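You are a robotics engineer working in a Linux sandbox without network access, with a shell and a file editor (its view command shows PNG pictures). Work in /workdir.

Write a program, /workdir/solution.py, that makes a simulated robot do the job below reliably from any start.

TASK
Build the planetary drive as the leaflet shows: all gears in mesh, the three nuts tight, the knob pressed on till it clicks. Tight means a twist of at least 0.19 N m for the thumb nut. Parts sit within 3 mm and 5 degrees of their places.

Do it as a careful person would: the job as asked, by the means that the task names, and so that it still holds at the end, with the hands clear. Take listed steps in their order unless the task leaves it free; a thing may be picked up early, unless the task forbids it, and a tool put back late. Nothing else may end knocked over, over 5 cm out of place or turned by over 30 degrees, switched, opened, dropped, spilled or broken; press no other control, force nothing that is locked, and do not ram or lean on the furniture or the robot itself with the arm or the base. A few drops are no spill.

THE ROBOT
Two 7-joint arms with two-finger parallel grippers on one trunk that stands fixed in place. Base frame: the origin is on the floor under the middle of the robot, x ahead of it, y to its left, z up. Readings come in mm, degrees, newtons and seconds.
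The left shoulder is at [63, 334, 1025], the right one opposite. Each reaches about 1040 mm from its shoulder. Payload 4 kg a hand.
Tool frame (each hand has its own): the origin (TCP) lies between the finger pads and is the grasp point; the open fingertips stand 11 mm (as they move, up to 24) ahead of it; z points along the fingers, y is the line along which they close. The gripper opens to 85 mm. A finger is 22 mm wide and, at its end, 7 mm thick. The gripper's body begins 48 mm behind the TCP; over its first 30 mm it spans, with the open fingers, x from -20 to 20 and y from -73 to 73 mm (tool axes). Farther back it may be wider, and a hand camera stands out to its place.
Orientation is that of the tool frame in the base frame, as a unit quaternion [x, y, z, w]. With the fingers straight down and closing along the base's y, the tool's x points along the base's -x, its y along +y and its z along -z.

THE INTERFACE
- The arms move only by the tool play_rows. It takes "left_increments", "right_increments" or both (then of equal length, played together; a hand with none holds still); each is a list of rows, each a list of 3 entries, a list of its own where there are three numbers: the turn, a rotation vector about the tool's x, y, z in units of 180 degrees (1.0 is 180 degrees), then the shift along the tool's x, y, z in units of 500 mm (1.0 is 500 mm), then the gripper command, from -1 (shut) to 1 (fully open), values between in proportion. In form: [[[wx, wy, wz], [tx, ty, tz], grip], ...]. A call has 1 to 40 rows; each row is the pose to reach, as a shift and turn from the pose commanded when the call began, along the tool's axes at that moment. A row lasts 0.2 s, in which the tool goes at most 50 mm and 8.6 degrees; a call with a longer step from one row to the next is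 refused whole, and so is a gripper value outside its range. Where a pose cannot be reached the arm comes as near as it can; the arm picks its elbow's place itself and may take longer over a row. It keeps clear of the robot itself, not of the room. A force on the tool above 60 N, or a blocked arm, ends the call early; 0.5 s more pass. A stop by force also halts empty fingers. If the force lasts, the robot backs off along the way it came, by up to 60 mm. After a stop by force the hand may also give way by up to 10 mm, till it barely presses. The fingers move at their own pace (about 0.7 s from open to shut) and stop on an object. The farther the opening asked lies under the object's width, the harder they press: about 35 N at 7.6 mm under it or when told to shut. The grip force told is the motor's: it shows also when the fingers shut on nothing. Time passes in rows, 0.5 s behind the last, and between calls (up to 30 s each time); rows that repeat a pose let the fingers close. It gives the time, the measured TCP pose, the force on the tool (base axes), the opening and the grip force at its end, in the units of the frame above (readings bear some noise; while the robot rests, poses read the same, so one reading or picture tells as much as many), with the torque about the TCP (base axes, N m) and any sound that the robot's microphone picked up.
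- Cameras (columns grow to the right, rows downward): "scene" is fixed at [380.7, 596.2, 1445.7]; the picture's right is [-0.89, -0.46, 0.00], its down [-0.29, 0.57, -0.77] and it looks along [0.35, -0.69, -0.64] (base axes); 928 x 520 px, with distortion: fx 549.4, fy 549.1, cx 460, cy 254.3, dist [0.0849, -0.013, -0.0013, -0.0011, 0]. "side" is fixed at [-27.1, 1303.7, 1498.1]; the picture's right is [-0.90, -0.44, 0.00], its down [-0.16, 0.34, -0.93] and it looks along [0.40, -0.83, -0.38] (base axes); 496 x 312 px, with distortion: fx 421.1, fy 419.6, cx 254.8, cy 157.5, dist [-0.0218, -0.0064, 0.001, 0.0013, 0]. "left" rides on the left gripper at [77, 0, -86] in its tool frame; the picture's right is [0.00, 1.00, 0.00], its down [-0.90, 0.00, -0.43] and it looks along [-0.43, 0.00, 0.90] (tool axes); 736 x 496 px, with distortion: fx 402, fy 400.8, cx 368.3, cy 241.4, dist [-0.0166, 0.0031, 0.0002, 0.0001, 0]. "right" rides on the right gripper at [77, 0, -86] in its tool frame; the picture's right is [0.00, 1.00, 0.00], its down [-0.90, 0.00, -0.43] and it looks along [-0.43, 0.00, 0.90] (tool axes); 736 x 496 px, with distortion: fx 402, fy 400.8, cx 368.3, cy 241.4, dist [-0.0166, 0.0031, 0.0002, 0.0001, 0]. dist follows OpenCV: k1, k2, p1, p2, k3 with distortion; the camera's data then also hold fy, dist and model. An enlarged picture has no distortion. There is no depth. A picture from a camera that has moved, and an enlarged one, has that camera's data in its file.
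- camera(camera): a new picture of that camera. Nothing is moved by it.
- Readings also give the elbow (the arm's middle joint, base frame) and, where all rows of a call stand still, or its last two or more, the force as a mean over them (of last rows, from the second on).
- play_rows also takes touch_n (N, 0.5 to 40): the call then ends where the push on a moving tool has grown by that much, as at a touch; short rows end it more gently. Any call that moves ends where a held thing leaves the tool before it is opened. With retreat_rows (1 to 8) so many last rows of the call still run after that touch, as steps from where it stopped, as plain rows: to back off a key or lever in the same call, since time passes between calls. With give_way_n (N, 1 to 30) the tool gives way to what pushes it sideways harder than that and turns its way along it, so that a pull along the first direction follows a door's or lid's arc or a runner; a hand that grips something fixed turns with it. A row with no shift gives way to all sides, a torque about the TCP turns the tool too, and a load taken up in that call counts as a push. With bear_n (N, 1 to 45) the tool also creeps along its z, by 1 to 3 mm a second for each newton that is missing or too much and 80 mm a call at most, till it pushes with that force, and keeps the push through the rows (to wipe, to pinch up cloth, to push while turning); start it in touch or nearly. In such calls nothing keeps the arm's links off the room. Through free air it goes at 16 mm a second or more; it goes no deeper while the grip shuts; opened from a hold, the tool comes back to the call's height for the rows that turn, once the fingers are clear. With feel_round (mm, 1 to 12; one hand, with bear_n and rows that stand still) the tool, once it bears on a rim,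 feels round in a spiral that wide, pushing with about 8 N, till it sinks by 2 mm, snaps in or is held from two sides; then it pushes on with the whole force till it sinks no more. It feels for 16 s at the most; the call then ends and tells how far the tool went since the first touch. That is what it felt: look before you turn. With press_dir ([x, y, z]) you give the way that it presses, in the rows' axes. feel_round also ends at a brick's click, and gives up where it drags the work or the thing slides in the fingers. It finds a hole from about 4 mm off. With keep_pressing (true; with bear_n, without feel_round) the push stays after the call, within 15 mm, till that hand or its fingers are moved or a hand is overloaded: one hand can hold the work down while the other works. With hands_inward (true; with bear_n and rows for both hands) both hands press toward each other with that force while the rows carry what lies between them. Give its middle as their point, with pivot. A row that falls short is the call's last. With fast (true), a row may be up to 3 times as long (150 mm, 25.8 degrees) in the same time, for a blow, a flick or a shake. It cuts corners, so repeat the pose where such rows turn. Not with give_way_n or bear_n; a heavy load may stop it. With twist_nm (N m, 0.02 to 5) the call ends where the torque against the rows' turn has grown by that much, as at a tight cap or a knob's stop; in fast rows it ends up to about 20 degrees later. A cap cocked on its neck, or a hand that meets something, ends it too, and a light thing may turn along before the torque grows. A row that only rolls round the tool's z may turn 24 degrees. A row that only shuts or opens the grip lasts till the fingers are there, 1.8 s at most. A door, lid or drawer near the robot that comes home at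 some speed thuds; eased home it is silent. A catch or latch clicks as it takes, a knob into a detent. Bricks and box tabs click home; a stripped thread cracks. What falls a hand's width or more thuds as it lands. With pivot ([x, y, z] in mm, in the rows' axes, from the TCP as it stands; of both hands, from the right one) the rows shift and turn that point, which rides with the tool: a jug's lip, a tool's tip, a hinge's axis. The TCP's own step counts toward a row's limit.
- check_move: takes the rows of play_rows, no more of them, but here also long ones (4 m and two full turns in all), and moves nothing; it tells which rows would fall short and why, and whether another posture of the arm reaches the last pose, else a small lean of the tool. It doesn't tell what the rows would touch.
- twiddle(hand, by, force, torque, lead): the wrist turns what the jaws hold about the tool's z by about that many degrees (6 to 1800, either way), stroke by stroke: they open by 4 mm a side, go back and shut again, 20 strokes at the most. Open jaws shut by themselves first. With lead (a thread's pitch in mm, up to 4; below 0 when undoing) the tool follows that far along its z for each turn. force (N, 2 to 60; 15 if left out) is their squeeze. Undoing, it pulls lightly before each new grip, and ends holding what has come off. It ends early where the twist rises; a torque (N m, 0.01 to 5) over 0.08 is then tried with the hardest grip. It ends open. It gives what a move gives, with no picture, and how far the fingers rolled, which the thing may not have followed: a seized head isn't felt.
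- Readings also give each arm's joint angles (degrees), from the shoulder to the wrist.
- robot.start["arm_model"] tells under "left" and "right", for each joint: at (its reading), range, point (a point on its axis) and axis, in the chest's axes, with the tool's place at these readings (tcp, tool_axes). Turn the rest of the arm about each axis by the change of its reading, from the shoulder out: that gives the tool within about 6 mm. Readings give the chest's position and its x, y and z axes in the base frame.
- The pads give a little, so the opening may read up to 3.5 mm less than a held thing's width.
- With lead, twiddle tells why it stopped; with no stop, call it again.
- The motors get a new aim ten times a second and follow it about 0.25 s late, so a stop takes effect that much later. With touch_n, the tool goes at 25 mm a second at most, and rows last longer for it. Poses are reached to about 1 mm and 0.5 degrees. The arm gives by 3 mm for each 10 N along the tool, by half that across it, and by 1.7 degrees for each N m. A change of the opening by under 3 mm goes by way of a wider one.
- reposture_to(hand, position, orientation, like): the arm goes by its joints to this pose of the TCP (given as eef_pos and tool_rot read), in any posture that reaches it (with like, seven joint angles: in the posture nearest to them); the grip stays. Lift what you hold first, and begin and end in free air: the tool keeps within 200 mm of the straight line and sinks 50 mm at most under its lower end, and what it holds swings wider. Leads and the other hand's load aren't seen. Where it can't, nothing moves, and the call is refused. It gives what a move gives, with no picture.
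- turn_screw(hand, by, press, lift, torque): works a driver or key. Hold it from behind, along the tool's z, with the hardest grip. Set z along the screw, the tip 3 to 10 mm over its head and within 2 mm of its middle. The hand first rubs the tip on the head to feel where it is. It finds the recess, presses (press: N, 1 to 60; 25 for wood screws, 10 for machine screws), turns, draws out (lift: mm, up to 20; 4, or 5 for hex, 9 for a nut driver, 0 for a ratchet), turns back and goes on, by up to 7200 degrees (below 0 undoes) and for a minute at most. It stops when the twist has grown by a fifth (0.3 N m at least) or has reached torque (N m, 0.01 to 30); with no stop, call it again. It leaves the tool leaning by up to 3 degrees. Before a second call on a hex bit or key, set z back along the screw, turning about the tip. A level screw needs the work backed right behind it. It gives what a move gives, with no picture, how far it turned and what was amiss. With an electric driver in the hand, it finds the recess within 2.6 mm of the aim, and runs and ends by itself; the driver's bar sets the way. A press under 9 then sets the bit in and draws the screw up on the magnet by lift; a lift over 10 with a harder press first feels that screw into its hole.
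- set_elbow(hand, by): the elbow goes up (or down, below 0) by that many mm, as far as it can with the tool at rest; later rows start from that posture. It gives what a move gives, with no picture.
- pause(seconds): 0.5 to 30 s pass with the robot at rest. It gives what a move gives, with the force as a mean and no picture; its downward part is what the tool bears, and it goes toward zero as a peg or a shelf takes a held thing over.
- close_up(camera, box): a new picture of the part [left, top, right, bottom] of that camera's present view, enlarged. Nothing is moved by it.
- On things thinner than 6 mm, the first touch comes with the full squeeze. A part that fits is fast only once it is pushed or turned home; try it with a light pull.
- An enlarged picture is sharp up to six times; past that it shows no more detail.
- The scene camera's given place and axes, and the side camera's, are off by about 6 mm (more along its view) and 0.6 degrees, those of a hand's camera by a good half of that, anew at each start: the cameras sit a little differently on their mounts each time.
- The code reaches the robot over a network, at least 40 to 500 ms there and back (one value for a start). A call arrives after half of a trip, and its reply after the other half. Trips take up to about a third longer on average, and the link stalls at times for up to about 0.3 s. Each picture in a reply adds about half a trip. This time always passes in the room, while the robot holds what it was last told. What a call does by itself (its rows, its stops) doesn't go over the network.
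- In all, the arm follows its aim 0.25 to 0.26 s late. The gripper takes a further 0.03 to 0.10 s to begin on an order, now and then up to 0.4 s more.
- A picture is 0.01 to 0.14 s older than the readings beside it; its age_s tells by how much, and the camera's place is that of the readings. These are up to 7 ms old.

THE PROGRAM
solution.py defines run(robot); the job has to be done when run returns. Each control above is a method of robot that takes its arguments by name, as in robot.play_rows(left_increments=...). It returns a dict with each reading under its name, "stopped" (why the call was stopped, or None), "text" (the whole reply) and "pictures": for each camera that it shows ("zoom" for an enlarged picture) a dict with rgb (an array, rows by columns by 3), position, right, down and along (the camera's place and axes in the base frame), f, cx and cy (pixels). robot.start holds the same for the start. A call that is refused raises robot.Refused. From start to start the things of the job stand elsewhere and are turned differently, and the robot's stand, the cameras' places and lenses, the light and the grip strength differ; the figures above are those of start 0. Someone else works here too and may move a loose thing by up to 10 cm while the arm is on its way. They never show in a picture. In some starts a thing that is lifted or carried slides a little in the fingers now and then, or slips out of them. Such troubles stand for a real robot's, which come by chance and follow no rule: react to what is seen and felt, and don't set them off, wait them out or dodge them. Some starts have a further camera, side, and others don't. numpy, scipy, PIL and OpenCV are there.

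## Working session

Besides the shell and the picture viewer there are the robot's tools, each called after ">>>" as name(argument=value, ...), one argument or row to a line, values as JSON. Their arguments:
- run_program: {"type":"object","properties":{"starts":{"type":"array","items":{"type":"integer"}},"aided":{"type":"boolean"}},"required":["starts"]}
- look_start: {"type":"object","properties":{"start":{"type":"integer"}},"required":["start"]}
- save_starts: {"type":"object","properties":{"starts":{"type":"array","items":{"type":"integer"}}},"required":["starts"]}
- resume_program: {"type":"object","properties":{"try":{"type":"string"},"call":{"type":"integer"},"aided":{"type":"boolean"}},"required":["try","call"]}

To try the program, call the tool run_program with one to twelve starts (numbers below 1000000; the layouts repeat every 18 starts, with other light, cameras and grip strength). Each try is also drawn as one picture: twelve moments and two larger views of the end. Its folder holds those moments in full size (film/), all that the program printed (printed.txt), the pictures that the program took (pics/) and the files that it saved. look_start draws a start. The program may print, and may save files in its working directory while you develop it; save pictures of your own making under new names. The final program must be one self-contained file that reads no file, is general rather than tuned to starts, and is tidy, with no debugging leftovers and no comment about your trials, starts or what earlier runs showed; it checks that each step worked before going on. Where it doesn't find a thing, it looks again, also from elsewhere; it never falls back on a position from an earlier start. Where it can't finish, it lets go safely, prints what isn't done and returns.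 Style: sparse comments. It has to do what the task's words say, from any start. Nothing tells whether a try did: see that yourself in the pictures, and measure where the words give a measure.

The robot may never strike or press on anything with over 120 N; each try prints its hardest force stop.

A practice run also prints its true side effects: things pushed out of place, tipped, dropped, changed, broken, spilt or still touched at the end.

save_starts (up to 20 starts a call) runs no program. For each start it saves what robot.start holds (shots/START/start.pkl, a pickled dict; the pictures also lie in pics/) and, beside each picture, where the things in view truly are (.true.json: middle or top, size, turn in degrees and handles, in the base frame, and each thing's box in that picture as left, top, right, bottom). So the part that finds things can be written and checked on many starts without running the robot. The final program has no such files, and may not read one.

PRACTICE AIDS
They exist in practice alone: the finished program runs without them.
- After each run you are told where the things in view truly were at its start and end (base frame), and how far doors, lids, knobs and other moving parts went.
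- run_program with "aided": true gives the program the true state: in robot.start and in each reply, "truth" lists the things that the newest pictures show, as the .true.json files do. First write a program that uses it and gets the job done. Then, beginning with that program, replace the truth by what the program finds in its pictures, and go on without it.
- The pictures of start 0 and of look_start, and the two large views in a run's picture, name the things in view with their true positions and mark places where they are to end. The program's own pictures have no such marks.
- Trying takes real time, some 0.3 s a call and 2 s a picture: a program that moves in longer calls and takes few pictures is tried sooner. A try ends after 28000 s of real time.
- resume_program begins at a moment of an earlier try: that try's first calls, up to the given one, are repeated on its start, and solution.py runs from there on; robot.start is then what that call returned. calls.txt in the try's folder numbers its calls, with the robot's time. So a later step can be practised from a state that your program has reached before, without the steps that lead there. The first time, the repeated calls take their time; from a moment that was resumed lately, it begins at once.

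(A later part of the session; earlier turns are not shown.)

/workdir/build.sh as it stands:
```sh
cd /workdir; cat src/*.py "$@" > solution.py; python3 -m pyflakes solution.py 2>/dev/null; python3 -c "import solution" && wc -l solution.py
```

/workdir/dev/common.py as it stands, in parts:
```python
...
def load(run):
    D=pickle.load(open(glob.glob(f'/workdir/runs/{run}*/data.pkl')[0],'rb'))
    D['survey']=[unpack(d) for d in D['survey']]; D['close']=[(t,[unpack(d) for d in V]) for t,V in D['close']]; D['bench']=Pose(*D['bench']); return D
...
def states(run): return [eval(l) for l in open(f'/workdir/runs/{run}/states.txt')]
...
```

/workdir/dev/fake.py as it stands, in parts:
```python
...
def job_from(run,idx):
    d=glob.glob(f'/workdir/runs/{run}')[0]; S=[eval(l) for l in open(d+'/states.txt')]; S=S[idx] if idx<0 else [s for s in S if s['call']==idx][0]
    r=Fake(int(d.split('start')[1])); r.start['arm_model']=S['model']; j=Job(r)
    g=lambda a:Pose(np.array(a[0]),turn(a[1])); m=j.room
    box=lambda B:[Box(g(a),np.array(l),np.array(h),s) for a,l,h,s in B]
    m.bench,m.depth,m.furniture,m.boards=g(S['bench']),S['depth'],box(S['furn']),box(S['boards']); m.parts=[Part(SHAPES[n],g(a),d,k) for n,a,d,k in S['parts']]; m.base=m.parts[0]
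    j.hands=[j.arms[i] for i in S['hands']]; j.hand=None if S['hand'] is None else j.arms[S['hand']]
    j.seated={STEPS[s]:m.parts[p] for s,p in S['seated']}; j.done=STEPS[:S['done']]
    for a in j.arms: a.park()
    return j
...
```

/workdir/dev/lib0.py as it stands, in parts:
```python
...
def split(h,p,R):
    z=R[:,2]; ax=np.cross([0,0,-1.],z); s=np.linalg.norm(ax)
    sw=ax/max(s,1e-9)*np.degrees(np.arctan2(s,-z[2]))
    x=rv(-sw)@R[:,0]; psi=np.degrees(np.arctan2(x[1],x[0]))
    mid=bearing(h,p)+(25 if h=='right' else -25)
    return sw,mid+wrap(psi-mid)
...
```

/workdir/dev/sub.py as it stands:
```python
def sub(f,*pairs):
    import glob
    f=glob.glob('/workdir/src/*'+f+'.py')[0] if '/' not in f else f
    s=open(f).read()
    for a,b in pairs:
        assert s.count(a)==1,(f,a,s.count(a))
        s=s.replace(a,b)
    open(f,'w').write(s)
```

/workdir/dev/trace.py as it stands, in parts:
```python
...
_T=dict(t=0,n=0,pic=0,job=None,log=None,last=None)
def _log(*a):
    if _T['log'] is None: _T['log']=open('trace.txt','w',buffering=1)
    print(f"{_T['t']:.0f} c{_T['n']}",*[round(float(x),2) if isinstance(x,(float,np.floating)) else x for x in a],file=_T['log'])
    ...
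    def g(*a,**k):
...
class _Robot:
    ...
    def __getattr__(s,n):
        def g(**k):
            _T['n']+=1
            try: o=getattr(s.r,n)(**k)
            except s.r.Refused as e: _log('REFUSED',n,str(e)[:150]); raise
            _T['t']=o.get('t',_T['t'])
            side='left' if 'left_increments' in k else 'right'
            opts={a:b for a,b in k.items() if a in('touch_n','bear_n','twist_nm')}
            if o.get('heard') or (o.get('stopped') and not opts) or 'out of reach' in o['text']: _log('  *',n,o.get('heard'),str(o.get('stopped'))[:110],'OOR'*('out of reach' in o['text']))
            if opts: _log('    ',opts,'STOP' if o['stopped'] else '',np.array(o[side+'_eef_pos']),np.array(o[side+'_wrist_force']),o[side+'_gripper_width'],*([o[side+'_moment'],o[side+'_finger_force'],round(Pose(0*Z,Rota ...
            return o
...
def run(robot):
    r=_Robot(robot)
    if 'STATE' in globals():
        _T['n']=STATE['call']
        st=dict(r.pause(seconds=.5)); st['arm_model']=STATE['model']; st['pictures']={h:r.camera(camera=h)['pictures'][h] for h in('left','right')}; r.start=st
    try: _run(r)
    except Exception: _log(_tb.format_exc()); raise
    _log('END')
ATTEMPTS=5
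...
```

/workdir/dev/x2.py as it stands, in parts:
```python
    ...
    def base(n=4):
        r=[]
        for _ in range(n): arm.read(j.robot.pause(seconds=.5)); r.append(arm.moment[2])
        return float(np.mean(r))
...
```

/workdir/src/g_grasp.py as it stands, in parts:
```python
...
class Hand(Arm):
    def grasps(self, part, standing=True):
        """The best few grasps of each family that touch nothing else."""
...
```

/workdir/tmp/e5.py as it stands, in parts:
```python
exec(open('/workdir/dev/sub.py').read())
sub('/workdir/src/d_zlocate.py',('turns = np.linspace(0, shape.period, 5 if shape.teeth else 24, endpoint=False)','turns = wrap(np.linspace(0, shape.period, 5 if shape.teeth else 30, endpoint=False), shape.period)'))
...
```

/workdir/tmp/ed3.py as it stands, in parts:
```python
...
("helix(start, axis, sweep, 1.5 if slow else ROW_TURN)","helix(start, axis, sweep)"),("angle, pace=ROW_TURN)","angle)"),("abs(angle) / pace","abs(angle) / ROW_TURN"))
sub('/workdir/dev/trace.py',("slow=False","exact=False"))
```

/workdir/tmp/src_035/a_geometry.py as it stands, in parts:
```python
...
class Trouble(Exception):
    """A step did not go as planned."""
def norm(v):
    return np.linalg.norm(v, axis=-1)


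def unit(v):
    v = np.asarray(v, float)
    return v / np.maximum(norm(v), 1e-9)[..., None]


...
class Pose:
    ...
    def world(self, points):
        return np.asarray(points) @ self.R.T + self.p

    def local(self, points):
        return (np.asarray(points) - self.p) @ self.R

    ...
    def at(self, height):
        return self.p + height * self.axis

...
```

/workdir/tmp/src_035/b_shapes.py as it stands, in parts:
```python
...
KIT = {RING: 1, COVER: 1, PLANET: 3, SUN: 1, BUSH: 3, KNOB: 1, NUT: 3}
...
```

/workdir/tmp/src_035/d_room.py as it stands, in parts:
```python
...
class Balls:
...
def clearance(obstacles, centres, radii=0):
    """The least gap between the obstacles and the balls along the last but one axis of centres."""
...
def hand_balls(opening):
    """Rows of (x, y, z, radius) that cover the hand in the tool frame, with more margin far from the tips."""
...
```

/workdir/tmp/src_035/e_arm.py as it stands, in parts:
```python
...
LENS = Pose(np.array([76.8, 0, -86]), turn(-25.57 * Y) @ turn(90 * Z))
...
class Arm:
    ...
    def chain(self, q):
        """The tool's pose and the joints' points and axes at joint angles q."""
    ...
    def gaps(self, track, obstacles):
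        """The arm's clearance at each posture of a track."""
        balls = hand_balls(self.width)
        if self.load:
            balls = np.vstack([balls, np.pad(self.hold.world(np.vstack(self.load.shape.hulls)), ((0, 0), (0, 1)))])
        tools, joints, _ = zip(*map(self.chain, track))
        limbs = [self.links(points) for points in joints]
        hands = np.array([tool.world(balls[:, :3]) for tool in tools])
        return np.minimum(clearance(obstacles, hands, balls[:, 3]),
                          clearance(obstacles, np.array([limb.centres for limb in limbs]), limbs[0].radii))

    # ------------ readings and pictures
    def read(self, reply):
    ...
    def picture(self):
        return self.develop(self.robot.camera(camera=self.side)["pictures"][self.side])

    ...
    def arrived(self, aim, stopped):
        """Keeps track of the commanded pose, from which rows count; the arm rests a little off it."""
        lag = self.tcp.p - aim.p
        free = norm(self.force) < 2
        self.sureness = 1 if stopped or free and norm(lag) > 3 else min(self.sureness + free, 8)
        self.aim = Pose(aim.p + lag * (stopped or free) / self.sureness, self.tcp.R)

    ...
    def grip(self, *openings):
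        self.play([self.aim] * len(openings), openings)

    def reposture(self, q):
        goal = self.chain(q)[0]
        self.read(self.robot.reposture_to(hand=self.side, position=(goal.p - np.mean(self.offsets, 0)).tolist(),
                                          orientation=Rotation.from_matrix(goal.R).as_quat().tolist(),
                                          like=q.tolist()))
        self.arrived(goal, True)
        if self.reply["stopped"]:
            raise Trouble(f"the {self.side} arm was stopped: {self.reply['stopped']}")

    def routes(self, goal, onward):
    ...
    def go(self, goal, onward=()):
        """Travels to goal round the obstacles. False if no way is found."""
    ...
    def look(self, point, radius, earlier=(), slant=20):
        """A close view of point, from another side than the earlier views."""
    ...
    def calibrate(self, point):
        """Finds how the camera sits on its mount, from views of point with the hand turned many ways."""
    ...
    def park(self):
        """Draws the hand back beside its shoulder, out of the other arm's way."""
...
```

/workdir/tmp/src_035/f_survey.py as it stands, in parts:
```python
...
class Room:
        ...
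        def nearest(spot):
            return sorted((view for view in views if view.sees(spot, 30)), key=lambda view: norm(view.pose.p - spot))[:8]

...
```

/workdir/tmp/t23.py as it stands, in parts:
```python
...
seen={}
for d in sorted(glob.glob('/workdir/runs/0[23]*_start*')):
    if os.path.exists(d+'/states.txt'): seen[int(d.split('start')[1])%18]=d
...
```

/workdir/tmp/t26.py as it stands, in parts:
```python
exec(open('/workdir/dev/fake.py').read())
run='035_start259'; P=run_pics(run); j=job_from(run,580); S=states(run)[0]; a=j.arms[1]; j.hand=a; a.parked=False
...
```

```bash
cd /workdir && cat > tmp/e6.py <<'EOF'
exec(open('/workdir/dev/sub.py').read())
sub('arm',
('''        goal = self.chain(q)[0]
        self.read(self.robot.reposture_to(hand=self.side, position=(goal.p - np.mean(self.offsets, 0)).tolist(),
                                          orientation=Rotation.from_matrix(goal.R).as_quat().tolist(),
                                          like=q.tolist()))
        self.arrived(goal, True)
        if self.reply["stopped"]:
            raise Trouble(f"the {self.side} arm was stopped: {self.reply['stopped']}")
''','''        """Goes to joint angles q in short legs; on a long one the robot might take a way round of its own."""
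        for posture in np.linspace(self.q, q, int(abs(q - self.q).max() / 45) + 2)[1:]:
            goal = self.chain(posture)[0]
            self.read(self.robot.reposture_to(hand=self.side, position=(goal.p - np.mean(self.offsets, 0)).tolist(),
                                              orientation=Rotation.from_matrix(goal.R).as_quat().tolist(),
                                              like=posture.tolist()))
            self.arrived(goal, True)
            if self.reply["stopped"]:
                raise Trouble(f"the {self.side} arm was stopped: {self.reply['stopped']}")
'''),
('''        return np.minimum(clearance(obstacles, hands, balls[:, 3]),
                          clearance(obstacles, np.array([limb.centres for limb in limbs]), limbs[0].radii))
''','''        column = Balls(self.shoulder - np.outer((0, 80), Z), np.array([85, 80]))
        return np.minimum(clearance(obstacles + [column], hands, balls[:, 3]),
                          clearance(obstacles, np.array([limb.centres for limb in limbs]), limbs[0].radii))
'''))
s=open('/workdir/dev/trace.py').read()
s=s.replace('''            _T['n']+=1
            try: o=''','''            if n=='reposture_to': _T['n']+=1; b=s.r.pause(seconds=.5)
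            _T['n']+=1
            try: o=''').replace('''            side='left' if''','''            if n=='reposture_to':
                q0,q1=(np.array(x[k['hand']+'_joint angles']) for x in(b,o)); late=o['t']-b['t']-.05*abs(q1-q0).max(); _T['rp']=_T.get('rp',0)+1
                if late>1.9 or abs(q1-k['like']).max()>10: _log('   REPOSTURE',_T['rp'],k['hand'],late,q0.round(),q1.round(),(q1-k['like']).round())
            if 'hardest press' in o.get('text','') and not _T.get('press'): _T['press']=1; _log('  * PRESS',o['text'].split('hardest press')[1][:60])
            side='left' if''').replace("_log('END')","_log('END',_T.get('rp'))")
open('/workdir/dev/trace.py','w').write(s)
EOF
python3 tmp/e6.py && cat > tmp/t27.py <<'EOF'
exec(open('/workdir/dev/fake.py').read())
Arm.picture=lambda s:type('V',(),dict(pose=s.tcp@LENS,foreground=[]))()
Arm.close_up=lambda s,*a:s.picture()
class Stop(Exception): pass
def solve_mount(V): raise Stop
_r=Arm.reposture; D=[]
def rep(s,q):
    L=np.linspace(s.q,q,int(abs(q-s.q).max()/45)+2)
    for a,b in zip(L,L[1:]):
        tr=np.linspace(a,b,9); C=[s.chain(x) for x in tr]; P=np.array([c[0].p for c in C]); B=hand_balls(85)
        own=min((norm(c[0].world(B[:-2,:3])[:,None]-np.linspace(c[1][1],c[1][3],8))-B[:-2,3:]-50).min() for c in C)
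        D.append((min(P[0,2],P[-1,2])-P[:,2].min(),norm(np.cross(P-P[0],unit(P[-1]-P[0]))).max(),own,abs(b[5]),abs(b[1])))
    _r(s,q)
Arm.reposture=rep
seen={}
for d in sorted(glob.glob('/workdir/runs/0[23]*_start*')):
    if os.path.exists(d+'/states.txt'): seen[int(d.split('start')[1])%18]=d
rng=np.random.default_rng(int(sys.argv[1]))
for k,d in sorted(seen.items()):
    if k%2!=int(sys.argv[1])%2: continue
    S=[eval(l) for l in open(d+'/states.txt')]
    j=job_from(os.path.basename(d),S[0]['call']); t=time.time(); bad=[]
    for a in j.hands:
        a.other.park()
        try: a.calibrate(j.room.bench.world([270,530 if a.side=='left' else 410,30]))
        except Stop: pass
    for p in rng.permutation([p for p in j.room.parts if not p.mounted and p.doubt<2.8]):
        a=j.nearest(p.middle)[0]
        try:
            a.other.park(); j.hand=a; V=[]
            for _ in range(2): V.append(a.look(p.middle,max(p.shape.radius,p.shape.height/2)+15,V))
            p.doubt=0; G=sorted(a.grasps(p),key=lambda g:g.cost)
            if G:
                a.width=G[0].opening; g=p.pose@G[0].tool
                if not a.go(g+60*Z,[g]): bad.append(('go',p.shape.name))
            a.look(j.room.base.pose.at(15),82,slant=35)
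        except Trouble as e: bad.append((str(e)[4:],j.room.bench.local(p.middle).round(),round(float(p.doubt),1),j.room.bench.local(a.tcp.p).round()))
    if bad: print(k,bad)
D=np.array(D); print(len(D)); print(np.percentile(D,[0,5,50,95,100],axis=0).round())
EOF
(OMP_NUM_THREADS=1 python3 tmp/t27.py 0 > tmp/o0.txt 2>&1 & OMP_NUM_THREADS=1 python3 tmp/t27.py 1 > tmp/o1.txt 2>&1; wait); cat tmp/o0.txt tmp/o1.txt | cut -c1-400
```

```text
269
[[  0.   0. 170.   5.  12.]
 [  0.   0. 181.  37.  18.]
 [  0.   2. 240.  73.  35.]
 [  0.  15. 275.  89.  63.]
 [ 10.  41. 305.  97.  69.]]
305
[[  0.   0. 171.   3.  12.]
 [  0.   0. 181.  38.  18.]
 [  0.   2. 242.  72.  41.]
 [  0.  15. 281.  85.  62.]
 [ 15.  34. 310. 102.  66.]]
```

```bash
cd /workdir && cat > tmp/e7.py <<'EOF'
exec(open('/workdir/dev/sub.py').read())
sub('arm',('''        column = Balls(self.shoulder - np.outer((0, 80), Z), np.array([85, 80]))
        return np.minimum(clearance(obstacles + [column], hands''','''        return np.minimum(clearance(obstacles, hands'''))
EOF
python3 tmp/e7.py; sed -n '/STEP 7/,/STEP 8/p' runs/035_start250/trace.txt | cut -c1-150 | grep -v "touch_n': 5"; for d in runs/03[135]_*; do sed -n '/STEP 7/,/STEP 8/p' $d/trace.txt | grep -E 'seated' | tr '\n' ' '; done
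```

```text
546 c304 STEP 7 ring gear
556 c309   inspect left [-0.23 -0.3   0.78] 0.02 0.72 0.72
561 c313   locate ring gear 2 [719.21 102.04 749.42] tilt 0 0.81
574 c318   reach left ring gear lean 16 world 16 cost 1.21 glance 0.84 ()
580 c321   inland 202 [ 0.  0. 38.] [ 0.  0. 38.]
582 c323   load [ 6.68 -0.36  2.28] [-2.13  0.21  4.67] [0.29, 0.5] 0.9 15.2
586 c325   stayed True 0.67
586 c326   load [-0.15  0.01 -0.11] [ 0.28 -0.09  0.07] [0.85, 0.85] 0.85 15.2
589 c328   load [-0.03  0.09 -0.12] [-0.1  -0.08 -0.14] [0.87, 0.87] 0.87 15.2
590 c329   offer [659.95 -90.44 828.2 ]
594 c330      {'touch_n': 4} STOP [660.5 -89.7 834.9] [0.7 0.4 1.2] 15.2
602 c332      {'bear_n': 3}  [660.  -90.1 828.5] [-0.2 -0.9  1.1] 15.2
603 c333      {'touch_n': 7}  [660.4 -90.2 827.3] [ 0.1 -0.3  4.7] 15.2
603 c333   inserted True [ 0.18 -0.31  0.17]
617 c340   inspect left [ 0.28 -0.24 -0.2 ] 0.02 0.67 0.67
617 c340 !! confirm the ring gear doesn't sit right
617 c340 recover
622 c342 STEP 7 ring gear
633 c347   inspect right [-0.35  0.29 -0.3 ] -0.01 0.49 0.48
639 c351   locate ring gear 2 [ 726.48 -104.95  798.88] tilt 0 0.8
651 c356   reach right ring gear lean 16 world 16 cost 1.07 glance 0.85 ()
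657 c359   inland 207 [ 0.  0. 38.] [ 0.  0. 38.]
658 c361   load [6.11 0.49 1.99] [-1.11  0.54  3.64] [0.37, 0.42] 0.85 15.2
661 c363   stayed True 0.59
661 c364   load [0.01 0.06 0.05] [ 0.05  0.01 -0.07] [0.85, 0.86] 0.86 15.2
664 c366   load [ 0.01 -0.07 -0.  ] [0.12 0.01 0.02] [0.87, 0.86] 0.87 15.2
666 c367   offer [ 657.78 -108.58  828.27]
668 c368      {'touch_n': 4} STOP [ 656.8 -108.5  842.2] [-0.7  0.1  0.7] 15.2
669 c369      {'touch_n': 4} STOP [ 657.6 -108.7  842.5] [-0.6  0.1  1.2] 15.2
676 c370      {'bear_n': 3}  [ 657.4 -109.5  837.4] [-0.3  0.5  0.2] 15.7
678 c371      {'touch_n': 7}  [ 657.8 -108.8  828.3] [-1.2 -2.3  4.2] 16.0
678 c371   inserted True [-0.1  -0.37  0.73]
689 c378   inspect right [0.23 0.02 0.29] -0.03 0.72 0.71
689 c378   locate ring gear 2 [ 726.52 -106.16  807.3 ] tilt 6 0.81
689 c378 !! confirm the ring gear doesn't sit right
689 c378 recover
696 c380 STEP 7 ring gear
700 c384   inspect right [0.14 0.08 0.04] 0.01 0.55 0.56
706 c388   locate ring gear 2 [ 726.53 -105.99  807.31] tilt 6 0.81
719 c393   reach right ring gear lean 16 world 21 cost 0.89 glance 0.8 ()
725 c396   inland 209 [ 0.  0. 38.] [ 0.  0. 38.]
726 c398   load [2.02 0.12 0.94] [ 0.7   0.22 -1.08] [0.62, 0.85] 0.85 15.0
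728 c400   stayed True 0.61
728 c401   load [-0.02  0.02 -0.16] [ 0.11 -0.17  0.02] [0.84, 0.84] 0.84 15.0
730 c403   load [-0.07  0.04  0.33] [-0.19  0.18 -0.05] [0.87, 0.87] 0.87 15.0
732 c404   offer [758.4  -46.94 827.77]
734 c405      {'touch_n': 4} STOP [759.  -46.3 841.6] [0.3 0.6 1.3] 15.0
736 c406      {'touch_n': 4} STOP [758.3 -46.6 836. ] [-0.7  0.5  0.6] 15.4
743 c407      {'bear_n': 3}  [758.2 -47.2 829.8] [-0.7 -1.9  0.8] 15.0
744 c408      {'touch_n': 7}  [758.8 -47.1 827.1] [-2.8 -2.3  1.3] 15.0
744 c408   inserted True [ 0.29 -0.29  0.06]
756 c415   inspect right [-0.17  0.03 -0.32] -0.08 0.67 0.67
756 c415   seated [ 0.09 -0.92 -0.42] -0.19 0.79
756 c415 STEP 8 gear cover
520 c275   seated [-0.63  0.28 -0.28] 0.25 0.77 655 c315   seated [ 0.86  1.2  -0.04] 0.05 0.83 674 c323   seated [ 1.11 -0.2  -0.18] 0.06 0.8 943 c413   seated [0.2  0.18 0.09] 0.06 0.86 702 c352   seated [0.82 1.06 0.02] -0.06 0.79 812 c371   seated [ 0.28 -0.42 -0.05] -0.03 0.8 790 c377   seated [ 0.14 -0.28  0.01] -0.3 0.74 675 c325   seated [-0.54  0.75 -0.1 ] 0.53 0.81 698 c314   seated [ 0.46  0.11 -0.19] -0.06 0.77 640 c351   seated [-0.02 -0.89 -0.09] -0.43 0.82 810 c368   seated [-0.16 -0.22  0.03] 0.28 0.8 774 c372   seated [1.07 1.39 0.28] 1.49 0.8 598 c313   seated [ 0.73  1.18 -0.02] 0.54 0.78 576 c283   seated [-0.29  0.22  0.14] 0.1 0.83 776 c329   seated [-0.09 -0.44 -0.19] -0.15 0.78 773 c419   seated [-0.41  0.3  -0.17] 1.13 0.79 756 c415   seated [ 0.09 -0.92 -0.42] -0.19 0.79 683 c327   seated [ 0.08  0.28 -0.1 ] 0.62 0.82 699 c367   seated [-0.11  0.8  -0.28] 0.48 0.8 552 c309   seated [ 0.61  0.56 -0.01] 0.42 0.82 602 c336   seated [-0.41 -0.6  -0.09] 0.39 0.84 665 c342   seated [ 0.78  0.77 -0.22] 0.95 0.78 536 c324   seated [-0.71  0.22 -0.21] 0.15 0.81 570 c317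   seated [ 0.16  0.17 -0.03] 0.15 0.82 
```

```bash
cd /workdir && grep -l STEP runs/0[23]*/trace.txt | wc -l; grep -E "slipped|can't be made out" runs/0[23]*/trace.txt | cut -c1-140; for d in runs/03[135]_*; do awk '/  load/{gsub(/[][,]/," "); if (($4>2.5||$4<-2.5||$6>2.5||$6<-2.5) && s!~/ring/) print FILENAME,s,$0} /STEP/{s=$5$6}' $d/trace.txt; done | cut -c1-150; cat dev/mkstate.py
```

```text
40
runs/023_start28/trace.txt:214 c108 !! gauge_load the brass bush has slipped out of the fingers
runs/023_start28/trace.txt:555 c317 !! gauge_load the gear cover has slipped out of the fingers
runs/023_start29/trace.txt:626 c339 !! gauge_load the thumb nut has slipped out of the fingers
runs/031_start211/trace.txt brassbush 215 c89   load  -3.24 -0.08  3.28   -0.53 -4.01 -0.31   0.68  0.84  0.84 14.0
runs/031_start213/trace.txt brassbush 521 c211   load  -1.34 -0.02  4.64   -0.  0. -0.   0.91  0.86  0.91 12.6
runs/031_start216/trace.txt brassbush 292 c119   load   1.88 -0.07 -2.83   -0. -0. -0.   0.82  0.73  0.82 12.6
runs/031_start217/trace.txt brassbush 431 c192   load  -1.89  0.24  3.04   0. 0. 0.   0.87  0.86  0.87 12.8
runs/033_start211/trace.txt brassbush 195 c89   load  -2.91 -0.24  3.92   -0.  0.  0.   0.79  0.8  0.8 13.6
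runs/033_start240/trace.txt brassbush 310 c123   load  -1.15 -0.02  2.63   -0.17  0.71 -0.17   0.93  0.94  0.94 13.0
runs/033_start241/trace.txt sungear 685 c369   load  -2.45  0.04  3.67    0.34  1.22 -0.14   0.67  0.68  0.68 10.5
runs/035_start250/trace.txt brassbush 194 c93   load  -2.5   0.14  2.76   -0.08  1.91 -0.01   0.91  0.92  0.92 12.9
runs/035_start250/trace.txt sungear 517 c288   load  -2.74  0.34  3.21   -0.51  1.03 -0.41   0.58  0.65  0.65 10.5
runs/035_start252/trace.txt handknob 1665 c723   load   4.37 -0.02 -5.15    0.16 -8.75 -0.23   0.47  0.59  0.59 26.1
runs/035_start259/trace.txt handknob 1737 c726   load   5.39 -0.21 -5.82    4.24 -2.85  1.47   0.5  0.57  0.57 25.7
runs/035_start263/trace.txt sungear 478 c284   load  -1.98  0.03  3.03   -0.39 -0.39  3.12   0.56  0.71  0.71 10.5
runs/035_start263/trace.txt gearcover 608 c362   load  -3.25  0.08  2.89   -0.78 -0.27  0.43   0.55  0.57  0.57 20.2
runs/035_start264/trace.txt sungear 490 c270   load  -2.89 -0.44  3.59   -0.66  0.84 -0.48   0.63  0.69  0.69 10.3
import sys,glob
run,call=sys.argv[1],int(sys.argv[2])
S=[eval(l) for l in open(glob.glob(f'/workdir/runs/{run}*/states.txt')[0])]
S=[s for s in S if s['call']==call][0]
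if len(sys.argv)>3: S['last']=int(sys.argv[3])
open('/workdir/dev/state.py','w').write('STATE='+repr(S)+'\n')
```

```bash
cd /workdir && cat > dev/drop.py <<'EOF'


_D=dict(n=0,plan=None)
_carry=Hand.carry
def _carry_drop(a,places,rise,extra=0,sweep=0):
    if _D['plan'] is None:
        _D['rng']=r=np.random.default_rng(int(a.first_view.rgb.sum())); _D['plan']=list(r.choice(['brass bush','planet gear','sun gear','ring gear','gear cover','thumb nut','hand knob'],4,replace=False,p=[.12,.12,.17,.09,.1,.2,.2]))
    p0=a.tcp.p.copy(); out=_carry(a,places,rise,extra,sweep); r=_D['rng']; name=a.load.shape.name
    if np.ndim(extra)==0 and name in _D['plan'] and (KIT[a.load.shape]==1 or r.random()<.55):
        _D['plan'].remove(name); way=(p0-a.tcp.p)*[1,1,0]
        a.go(a.aim+unit(way)*r.uniform(0,min(norm(way),220))); w=a.width
        _log('  * DROP',name,a.room.base.pose.local(a.load.middle).round(),a.room.bench.local(a.load.middle).round())
        a.grip(w-1,w+2,w+5,w+5,w+5); a.grip(0,0,0,0)
        return _carry(a,places,rise,extra,sweep)
    return out
Hand.carry=_carry_drop
ATTEMPTS=7
EOF
sed -i 's/>2900/>3100/' dev/trace.py; sh build.sh dev/trace.py dev/drop.py
```

```text
2143 solution.py
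```

>>> run_program(
  starts=[7,10,12,13,14,15,4,8],
  aided=true,
)

```text
start 7: the program ran to its end; ended at 1577 s after 848 calls; force stops 0; side effects: none; picture: runs/040_start7/film.png
truly, at the start (base frame, mm): drive base middle [730.0, -57.0, 783.0], turned -95.0 degrees; brass bush middle [560.0, 43.0, 748.0], turned 165.0 degrees; planet gear middle [984.0, 227.0, 747.0], turned 37.0 degrees; brass bush middle [554.0, -205.0, 748.0], turned -104.0 degrees; planet gear middle [695.0, 310.0, 755.0], turned 176.0 degrees; brass bush middle [627.0, -361.0, 756.0], turned -19.0 degrees; planet gear middle [559.0, 162.0, 747.0], turned -28.0 degrees; sun gear middle [599.0, -85.0, 762.0], turned -59.0 degrees; ring gear middle [735.0, 138.0, 755.0], turned -90.0 degrees; gear cover middle [788.0, -378.0, 756.0], turned -86.0 degrees; thumb nut middle [537.0, -113.0, 747.0], turned -167.0 degrees; thumb nut middle [585.0, -464.0, 747.0], turned -8.0 degrees; thumb nut middle [568.0, -287.0, 747.0], turned 114.0 degrees; hand knob middle [602.0, 241.0, 758.0], turned -97.0 degrees; ring gear board middle [707.0, 185.0, 744.0], turned -90.0 degrees; sun gear board middle [707.0, -305.0, 744.0], turned -90.0 degrees
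truly, at the end (base frame, mm): drive base middle [730.0, -57.0, 783.0], turned -95.0 degrees; brass bush middle [713.0, -21.0, 806.0], turned 151.0 degrees; planet gear middle [770.0, -61.0, 805.0], turned 43.0 degrees; brass bush middle [706.0, -90.0, 806.0], turned -113.0 degrees; planet gear middle [707.0, -90.0, 805.0], turned -173.0 degrees; brass bush middle [770.0, -61.0, 806.0], turned 25.0 degrees; planet gear middle [713.0, -22.0, 805.0], turned -77.0 degrees; sun gear middle [730.0, -58.0, 820.0], turned -65.0 degrees; ring gear middle [729.0, -57.0, 805.0], turned -172.0 degrees; gear cover middle [730.0, -58.0, 823.0], turned -96.0 degrees; thumb nut middle [621.0, 95.0, 755.0], turned 16.0 degrees; thumb nut middle [770.0, -61.0, 826.0], turned 94.0 degrees; thumb nut middle [568.0, -287.0, 747.0], turned 114.0 degrees; hand knob middle [602.0, 241.0, 758.0], turned -97.0 degrees; knurled nut middle [636.0, 600.0, 830.0], turned -90.0 degrees; sun gear board middle [707.0, -305.0, 744.0], turned -90.0 degrees
Setback: the brass bush can't be brought to its place as it is held.
Setback: the ring gear has slipped out of the fingers.
Setback: no ring gear lies where one seemed to.
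Setback: no ring gear lies where one seemed to.
Setback: the fingers missed the ring gear.
Setback: the right arm was stopped: stopped in row 9 (right hand): the held thing left the tool; the commanded pose is now the measured one.
Setback: the thumb nut can't be brought to its place as it is held.
Setback: the fingers have no room at the thumb nut.
Setback: the thumb nut doesn't come away.
Setback: the fingers missed the thumb nut.
Setback: the fingers have no room at the thumb nut.
Setback: the fingers have no room at the thumb nut.
Setback: the fingers have no room at the thumb nut.
Stopped: too many setbacks.
Not done: thumb nut, thumb nut, hand knob.

start 10: the program ran to its end; ended at 2253 s after 1108 calls; force stops 0; side effects: none; picture: runs/040_start10/film.png
truly, at the start (base frame, mm): drive base middle [595.0, 440.0, 783.0], turned -45.0 degrees; brass bush middle [706.0, 151.0, 756.0], turned 12.0 degrees; planet gear middle [351.0, 641.0, 755.0], turned 41.0 degrees; brass bush middle [526.0, 273.0, 748.0], turned -94.0 degrees; planet gear middle [528.0, 794.0, 747.0], turned 22.0 degrees; brass bush middle [728.0, 309.0, 756.0], turned -14.0 degrees; planet gear middle [480.0, 332.0, 747.0], turned 128.0 degrees; sun gear middle [760.0, 352.0, 770.0], turned -46.0 degrees; ring gear middle [447.0, 556.0, 755.0], turned -48.0 degrees; gear cover middle [870.0, 233.0, 756.0], turned 180.0 degrees; thumb nut middle [768.0, 73.0, 750.0], turned 8.0 degrees; thumb nut middle [662.0, 283.0, 755.0], turned 122.0 degrees; thumb nut middle [674.0, 222.0, 755.0], turned 14.0 degrees; hand knob middle [557.0, 313.0, 750.0], turned -166.0 degrees; ring gear board middle [395.0, 572.0, 744.0], turned -48.0 degrees; leaflet middle [743.0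, 587.0, 873.0], turned -45.0 degrees
truly, at the end (base frame, mm): drive base middle [595.0, 440.0, 783.0], turned -45.0 degrees; brass bush middle [556.0, 451.0, 806.0], turned 14.0 degrees; planet gear middle [605.0, 401.0, 805.0], turned 48.0 degrees; brass bush middle [606.0, 401.0, 806.0], turned -151.0 degrees; planet gear middle [557.0, 451.0, 805.0], turned 21.0 degrees; brass bush middle [624.0, 468.0, 806.0], turned -3.0 degrees; planet gear middle [624.0, 468.0, 805.0], turned 145.0 degrees; sun gear middle [596.0, 440.0, 820.0], turned -51.0 degrees; ring gear middle [596.0, 441.0, 805.0], turned -62.0 degrees; gear cover middle [596.0, 440.0, 823.0], turned -165.0 degrees; thumb nut middle [606.0, 401.0, 826.0], turned 77.0 degrees; thumb nut middle [556.0, 450.0, 826.0], turned 90.0 degrees; thumb nut middle [624.0, 468.0, 826.0], turned 57.0 degrees; hand knob middle [596.0, 440.0, 842.0], turned 85.0 degrees; leaflet middle [743.0, 587.0, 873.0], turned -45.0 degrees; ring gear board middle [395.0, 572.0, 744.0], turned -48.0 degrees
truly, parts that move: door turns from 0 (shut) to 100 (open) degrees: 0 at the start, 0 to 0 on the way, 0 at the end
Setback: the brass bush can't be brought to its place as it is held.
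Setback: no brass bush lies where one seemed to.
Setback: no brass bush lies where one seemed to.
Setback: no sun gear lies where one seemed to.
Setback: the ring gear has slipped out of the fingers.
Setback: the thumb nut can't be brought to its place as it is held.
Setback: the thumb nut is no longer where it was.
Setback: the thumb nut is no longer where it was.
Setback: the thumb nut can't be brought to its place as it is held.
Setback: the hand knob can't be brought to its place as it is held.
Setback: no hand knob lies where one seemed to.
Stopped: the left arm finds no way to its resting place.
The planetary drive is built.

start 12: the program ran to its end; ended at 1214 s after 683 calls; force stops 0; side effects: none; picture: runs/040_start12/film.png
truly, at the start (base frame, mm): drive base middle [710.0, -54.0, 783.0], turned -89.0 degrees; brass bush middle [569.0, 4.0, 748.0], turned 121.0 degrees; planet gear middle [832.0, 256.0, 754.0], turned 86.0 degrees; brass bush middle [569.0, -51.0, 748.0], turned 9.0 degrees; planet gear middle [586.0, 178.0, 752.0], turned 94.0 degrees; brass bush middle [576.0, 122.0, 748.0], turned 135.0 degrees; planet gear middle [591.0, 283.0, 752.0], turned 178.0 degrees; sun gear middle [604.0, -284.0, 770.0], turned 74.0 degrees; ring gear middle [744.0, 137.0, 755.0], turned -90.0 degrees; gear cover middle [732.0, -338.0, 756.0], turned -91.0 degrees; thumb nut middle [705.0, -213.0, 755.0], turned -157.0 degrees; thumb nut middle [545.0, -117.0, 747.0], turned -172.0 degrees; thumb nut middle [557.0, -175.0, 747.0], turned -55.0 degrees; hand knob middle [593.0, -88.0, 750.0], turned 173.0 degrees; ring gear board middle [716.0, 185.0, 744.0], turned -90.0 degrees; sun gear board middle [698.0, -282.0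, 744.0], turned -91.0 degrees
truly, at the end (base frame, mm): drive base middle [710.0, -54.0, 783.0], turned -89.0 degrees; brass bush middle [689.0, -20.0, 806.0], turned 85.0 degrees; planet gear middle [691.0, -89.0, 805.0], turned 124.0 degrees; brass bush middle [750.0, -53.0, 806.0], turned -34.0 degrees; planet gear middle [689.0, -20.0, 805.0], turned 77.0 degrees; brass bush middle [691.0, -90.0, 806.0], turned 169.0 degrees; planet gear middle [750.0, -53.0, 805.0], turned 147.0 degrees; sun gear middle [710.0, -54.0, 820.0], turned 58.0 degrees; ring gear middle [710.0, -54.0, 805.0], turned -131.0 degrees; gear cover middle [710.0, -54.0, 823.0], turned -89.0 degrees; thumb nut middle [596.0, 38.0, 747.0], turned -165.0 degrees; thumb nut middle [557.0, -175.0, 747.0], turned -55.0 degrees; hand knob middle [593.0, -88.0, 750.0], turned 173.0 degrees; knurled nut middle [636.0, 600.0, 830.0], turned -90.0 degrees; sun gear board middle [698.0, -282.0, 744.0], turned -91.0 degrees; rack jaw middle [670.0, 590.0, 817.0], turned 90.0 degrees
Setback: the sun gear has slipped out of the fingers.
Setback: the ring gear has slipped out of the fingers.
Setback: no ring gear lies where one seemed to.
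Setback: the fingers have no room at the ring gear.
Setback: no ring gear lies where one seemed to.
Setback: the thumb nut can't be brought to its place as it is held.
Setback: the thumb nut is no longer where it was.
Setback: the thumb nut is no longer where it was.
Setback: the fingers have no room at the thumb nut.
Setback: the thumb nut is no longer where it was.
Setback: the thumb nut can't be brought to its place as it is held.
Setback: the thumb nut can't be brought to its place as it is held.
Stopped: too many setbacks.
Not done: thumb nut, thumb nut, thumb nut, hand knob.

start 13: the program ran to its end; ended at 1019 s after 612 calls; force stops 0; side effects: none; picture: runs/040_start13/film.png
truly, at the start (base frame, mm): drive base middle [726.0, -117.0, 783.0], turned -82.0 degrees; brass bush middle [565.0, -188.0, 748.0], turned 168.0 degrees; planet gear middle [796.0, 285.0, 747.0], turned 148.0 degrees; brass bush middle [724.0, -493.0, 748.0], turned -93.0 degrees; planet gear middle [922.0, 172.0, 747.0], turned 142.0 degrees; brass bush middle [568.0, -349.0, 748.0], turned 5.0 degrees; planet gear middle [581.0, -7.0, 752.0], turned 168.0 degrees; sun gear middle [569.0, -130.0, 762.0], turned -129.0 degrees; ring gear middle [734.0, 80.0, 755.0], turned -88.0 degrees; gear cover middle [687.0, -327.0, 756.0], turned -167.0 degrees; thumb nut middle [552.0, -465.0, 747.0], turned -16.0 degrees; thumb nut middle [548.0, -232.0, 747.0], turned -5.0 degrees; thumb nut middle [928.0, -395.0, 747.0], turned 161.0 degrees; hand knob middle [554.0, 176.0, 750.0], turned -134.0 degrees; sun gear board middle [707.0, -355.0, 744.0], turned -90.0 degrees
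truly, at the end (base frame, mm): drive base middle [726.0, -117.0, 783.0], turned -82.0 degrees; brass bush middle [702.0, -85.0, 806.0], turned -171.0 degrees; planet gear middle [702.0, -84.0, 805.0], turned 79.0 degrees; brass bush middle [767.0, -111.0, 806.0], turned -58.0 degrees; planet gear middle [767.0, -111.0, 805.0], turned 151.0 degrees; brass bush middle [711.0, -154.0, 806.0], turned 66.0 degrees; planet gear middle [711.0, -154.0, 805.0], turned 128.0 degrees; sun gear middle [727.0, -117.0, 820.0], turned -83.0 degrees; ring gear middle [727.0, -117.0, 805.0], turned -82.0 degrees; gear cover middle [727.0, -117.0, 823.0], turned -83.0 degrees; thumb nut middle [596.0, -35.0, 753.0], turned 179.0 degrees; thumb nut middle [548.0, -232.0, 747.0], turned -5.0 degrees; thumb nut middle [928.0, -395.0, 747.0], turned 161.0 degrees; hand knob middle [554.0, 176.0, 750.0], turned -134.0 degrees; knurled nut middle [636.0, 550.0, 830.0], turned -90.0 degrees; rack jaw middle [670.0, 540.0, 817.0], turned 90.0 degrees
Setback: the sun gear has slipped out of the fingers.
Setback: the ring gear has slipped out of the fingers.
Setback: the thumb nut can't be brought to its place as it is held.
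Setback: the fingers have no room at the thumb nut.
Setback: the thumb nut is no longer where it was.
Setback: the thumb nut is no longer where it was.
Setback: the thumb nut is no longer where it was.
Setback: the fingers have no room at the thumb nut.
Setback: the fingers have no room at the thumb nut.
Stopped: too many setbacks.
Not done: thumb nut, thumb nut, thumb nut, hand knob.

start 14: the program ran to its end; ended at 520 s after 264 calls; force stops 0; side effects: none; picture: runs/040_start14/film.png
truly, at the start (base frame, mm): drive base middle [711.0, -97.0, 783.0], turned -89.0 degrees; brass bush middle [568.0, -472.0, 748.0], turned -178.0 degrees; planet gear middle [568.0, 108.0, 754.0], turned -162.0 degrees; brass bush middle [545.0, -148.0, 748.0], turned -133.0 degrees; planet gear middle [777.0, 274.0, 753.0], turned -172.0 degrees; brass bush middle [569.0, -187.0, 748.0], turned 70.0 degrees; planet gear middle [578.0, 305.0, 747.0], turned 95.0 degrees; sun gear middle [568.0, -300.0, 762.0], turned 122.0 degrees; ring gear middle [714.0, 85.0, 755.0], turned -92.0 degrees; gear cover middle [750.0, -421.0, 756.0], turned -88.0 degrees; thumb nut middle [568.0, -43.0, 747.0], turned 83.0 degrees; thumb nut middle [671.0, -260.0, 755.0], turned -118.0 degrees; thumb nut middle [786.0, -312.0, 755.0], turned 142.0 degrees; hand knob middle [897.0, 169.0, 750.0], turned 46.0 degrees; ring gear board middle [687.0, 133.0, 744.0], turned -92.0 degrees; new pinion middle [677.0, 360.0, 754.0], turned -90.0 degrees
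truly, at the end (base frame, mm): drive base middle [711.0, -97.0, 783.0], turned -89.0 degrees; brass bush middle [751.0, -96.0, 806.0], turned -77.0 degrees; planet gear middle [568.0, 108.0, 754.0], turned -162.0 degrees; brass bush middle [601.0, -128.0, 748.0], turned -134.0 degrees; planet gear middle [777.0, 274.0, 753.0], turned -172.0 degrees; brass bush middle [659.0, -170.0, 748.0], turned 12.0 degrees; planet gear middle [578.0, 305.0, 747.0], turned 95.0 degrees; sun gear middle [568.0, -300.0, 762.0], turned 122.0 degrees; ring gear middle [714.0, 85.0, 755.0], turned -92.0 degrees; gear cover middle [750.0, -421.0, 756.0], turned -88.0 degrees; thumb nut middle [568.0, -43.0, 747.0], turned 83.0 degrees; thumb nut middle [671.0, -260.0, 755.0], turned -118.0 degrees; thumb nut middle [786.0, -312.0, 755.0], turned 142.0 degrees; hand knob middle [897.0, 169.0, 750.0], turned 46.0 degrees; knurled nut middle [636.0, 550.0, 830.0], turned -90.0 degrees; sun gear board middle [713.0, -367.0, 744.0], turned -88.0 degrees
Setback: the brass bush can't be brought to its place as it is held.
Setback: no brass bush lies where one seemed to.
Setback: the brass bush is no longer where it was.
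Setback: the brass bush is no longer where it was.
Setback: the brass bush is no longer where it was.
Setback: the brass bush is no longer where it was.
Setback: the brass bush is no longer where it was.
Setback: the brass bush is no longer where it was.
Stopped: too many setbacks.
Not done: brass bush, brass bush, planet gear, planet gear, planet gear, sun gear, ring gear, gear cover, thumb nut, thumb nut, thumb nut, hand knob.

start 15: the program ran to its end; ended at 1315 s after 605 calls; force stops 0; side effects: none; picture: runs/040_start15/film.png
truly, at the start (base frame, mm): drive base middle [736.0, -74.0, 783.0], turned -89.0 degrees; brass bush middle [629.0, 7.0, 748.0], turned 111.0 degrees; planet gear middle [729.0, 269.0, 755.0], turned -125.0 degrees; brass bush middle [575.0, -138.0, 748.0], turned -6.0 degrees; planet gear middle [536.0, 44.0, 747.0], turned -49.0 degrees; brass bush middle [705.0, 36.0, 748.0], turned 110.0 degrees; planet gear middle [560.0, 285.0, 747.0], turned -174.0 degrees; sun gear middle [561.0, -268.0, 762.0], turned -161.0 degrees; ring gear middle [735.0, 138.0, 755.0], turned -90.0 degrees; gear cover middle [720.0, -400.0, 756.0], turned 135.0 degrees; thumb nut middle [618.0, -122.0, 747.0], turned -40.0 degrees; thumb nut middle [557.0, -180.0, 747.0], turned -89.0 degrees; thumb nut middle [740.0, -257.0, 755.0], turned -82.0 degrees; hand knob middle [571.0, -68.0, 750.0], turned 55.0 degrees; ring gear board middle [707.0, 185.0, 744.0], turned -90.0 degrees; new pinion middle [677.0, 410.0, 754.0], turned -90.0 degrees
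truly, at the end (base frame, mm): drive base middle [736.0, -74.0, 783.0], turned -89.0 degrees; brass bush middle [715.0, -39.0, 806.0], turned 116.0 degrees; planet gear middle [714.0, -38.0, 805.0], turned 121.0 degrees; brass bush middle [716.0, -109.0, 806.0], turned -30.0 degrees; planet gear middle [716.0, -109.0, 805.0], turned 74.0 degrees; brass bush middle [776.0, -73.0, 806.0], turned 141.0 degrees; planet gear middle [775.0, -73.0, 805.0], turned 169.0 degrees; sun gear middle [736.0, -73.0, 820.0], turned -90.0 degrees; ring gear middle [747.0, -23.0, 804.0], turned -51.0 degrees; gear cover middle [720.0, -400.0, 756.0], turned 135.0 degrees; thumb nut middle [618.0, -122.0, 747.0], turned -40.0 degrees; thumb nut middle [557.0, -180.0, 747.0], turned -89.0 degrees; thumb nut middle [740.0, -257.0, 755.0], turned -82.0 degrees; hand knob middle [571.0, -68.0, 750.0], turned 55.0 degrees; knurled nut middle [636.0, 600.0, 830.0], turned -90.0 degrees; sun gear board middle [707.0, -305.0, 744.0], turned -90.0 degrees
Setback: the brass bush can't be brought to its place as it is held.
Setback: the sun gear has slipped out of the fingers.
Setback: the ring gear has slipped out of the fingers.
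Setback: no ring gear lies where one seemed to.
Setback: the fingers have no room at the ring gear.
Setback: the fingers have no room at the ring gear.
Setback: no ring gear lies where one seemed to.
Setback: no ring gear lies where one seemed to.
Setback: the fingers have no room at the ring gear.
Stopped: too many setbacks.
Not done: ring gear, gear cover, thumb nut, thumb nut, thumb nut, hand knob.

start 4: the program ran to its end; ended at 1975 s after 966 calls; force stops 0; side effects: none; picture: runs/040_start4/film.png
truly, at the start (base frame, mm): drive base middle [561.0, 552.0, 783.0], turned -43.0 degrees; brass bush middle [813.0, 221.0, 748.0], turned 88.0 degrees; planet gear middle [147.0, 732.0, 747.0], turned -151.0 degrees; brass bush middle [557.0, 379.0, 756.0], turned -68.0 degrees; planet gear middle [477.0, 942.0, 747.0], turned -91.0 degrees; brass bush middle [501.0, 450.0, 748.0], turned 169.0 degrees; planet gear middle [289.0, 895.0, 747.0], turned 129.0 degrees; sun gear middle [479.0, 392.0, 762.0], turned 20.0 degrees; ring gear middle [369.0, 634.0, 755.0], turned 137.0 degrees; gear cover middle [776.0, 333.0, 756.0], turned -47.0 degrees; thumb nut middle [439.0, 447.0, 747.0], turned -90.0 degrees; thumb nut middle [859.0, 441.0, 747.0], turned 25.0 degrees; thumb nut middle [704.0, 146.0, 747.0], turned 162.0 degrees; hand knob middle [284.0, 719.0, 758.0], turned 122.0 degrees; door middle [334.0, -334.0, 999.0], turned to 0.0 degrees (shut 0.0, open 100.0); ring gear board middle [369.0, 701.0, 744.0], turned -45.0 degrees
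truly, at the end (base frame, mm): drive base middle [561.0, 552.0, 783.0], turned -43.0 degrees; planet gear middle [522.0, 562.0, 805.0], turned -144.0 degrees; brass bush middle [589.0, 582.0, 806.0], turned -66.0 degrees; planet gear middle [589.0, 581.0, 805.0], turned -97.0 degrees; brass bush middle [573.0, 513.0, 806.0], turned 173.0 degrees; planet gear middle [573.0, 514.0, 805.0], turned 119.0 degrees; sun gear middle [561.0, 553.0, 820.0], turned 106.0 degrees; ring gear middle [562.0, 552.0, 805.0], turned 111.0 degrees; gear cover middle [562.0, 553.0, 823.0], turned -43.0 degrees; thumb nut middle [522.0, 562.0, 826.0], turned -38.0 degrees; thumb nut middle [573.0, 513.0, 826.0], turned 2.0 degrees; thumb nut middle [589.0, 582.0, 826.0], turned -140.0 degrees; hand knob middle [561.0, 553.0, 842.0], turned -57.0 degrees; door middle [334.0, -334.0, 999.0], turned to 0.0 degrees (shut 0.0, open 100.0); new pinion middle [189.0, 839.0, 754.0], turned -45.0 degrees; spares tray middle [189.0, 839.0, 749.0], turned -45.0 degrees
truly, parts that move: door turns from 0 (shut) to 100 (open) degrees: 0 at the start, 0 to 0 on the way, 0 at the end
Setback: the brass bush can't be brought to its place as it is held.
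Setback: the planet gear can't be brought to its place as it is held.
Setback: the sun gear has slipped out of the fingers.
Setback: the hand knob can't be brought to its place as it is held.
Setback: no hand knob lies where one seemed to.
The planetary drive is built.

start 8: the program ran to its end; ended at 1313 s after 650 calls; force stops 0; side effects: none; picture: runs/040_start8/film.png
truly, at the start (base frame, mm): drive base middle [733.0, -110.0, 783.0], turned -90.0 degrees; brass bush middle [616.0, -35.0, 748.0], turned 11.0 degrees; planet gear middle [567.0, 272.0, 754.0], turned -17.0 degrees; brass bush middle [569.0, -99.0, 748.0], turned -47.0 degrees; planet gear middle [564.0, 126.0, 755.0], turned -65.0 degrees; brass bush middle [552.0, -365.0, 748.0], turned -98.0 degrees; planet gear middle [640.0, 236.0, 755.0], turned -123.0 degrees; sun gear middle [556.0, -243.0, 762.0], turned -83.0 degrees; ring gear middle [691.0, 90.0, 755.0], turned -89.0 degrees; gear cover middle [758.0, -380.0, 756.0], turned 179.0 degrees; thumb nut middle [724.0, -500.0, 750.0], turned -103.0 degrees; thumb nut middle [605.0, -178.0, 747.0], turned -57.0 degrees; thumb nut middle [557.0, -307.0, 747.0], turned 46.0 degrees; hand knob middle [616.0, -81.0, 750.0], turned -46.0 degrees; ring gear board middle [663.0, 137.0, 744.0], turned -89.0 degrees; sun gear board middle [716.0, -360.0, 744.0], turned -91.0 degrees
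truly, at the end (base frame, mm): drive base middle [733.0, -110.0, 783.0], turned -90.0 degrees; brass bush middle [774.0, -110.0, 806.0], turned -39.0 degrees; planet gear middle [773.0, -110.0, 805.0], turned -145.0 degrees; brass bush middle [713.0, -75.0, 806.0], turned -45.0 degrees; planet gear middle [713.0, -75.0, 805.0], turned -71.0 degrees; brass bush middle [712.0, -145.0, 806.0], turned -89.0 degrees; planet gear middle [713.0, -145.0, 805.0], turned 1.0 degrees; sun gear middle [734.0, -110.0, 820.0], turned 30.0 degrees; ring gear middle [734.0, -110.0, 805.0], turned -55.0 degrees; gear cover middle [734.0, -110.0, 823.0], turned -90.0 degrees; thumb nut middle [724.0, -500.0, 750.0], turned -103.0 degrees; thumb nut middle [606.0, -177.0, 747.0], turned -57.0 degrees; thumb nut middle [654.0, -282.0, 755.0], turned 66.0 degrees; hand knob middle [616.0, -81.0, 750.0], turned -46.0 degrees; knurled nut middle [636.0, 550.0, 830.0], turned -90.0 degrees; sun gear board middle [716.0, -360.0, 744.0], turned -91.0 degrees
Setback: the planet gear can't be brought to its place as it is held.
Setback: the sun gear has slipped out of the fingers.
Setback: the thumb nut has slipped out of the fingers.
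Setback: no thumb nut lies where one seemed to.
Setback: the thumb nut is no longer where it was.
Setback: the fingers have no room at the thumb nut.
Setback: the fingers have no room at the thumb nut.
Setback: the fingers have no room at the thumb nut.
Setback: the fingers have no room at the thumb nut.
Stopped: too many setbacks.
Not done: thumb nut, thumb nut, thumb nut, hand knob.
```

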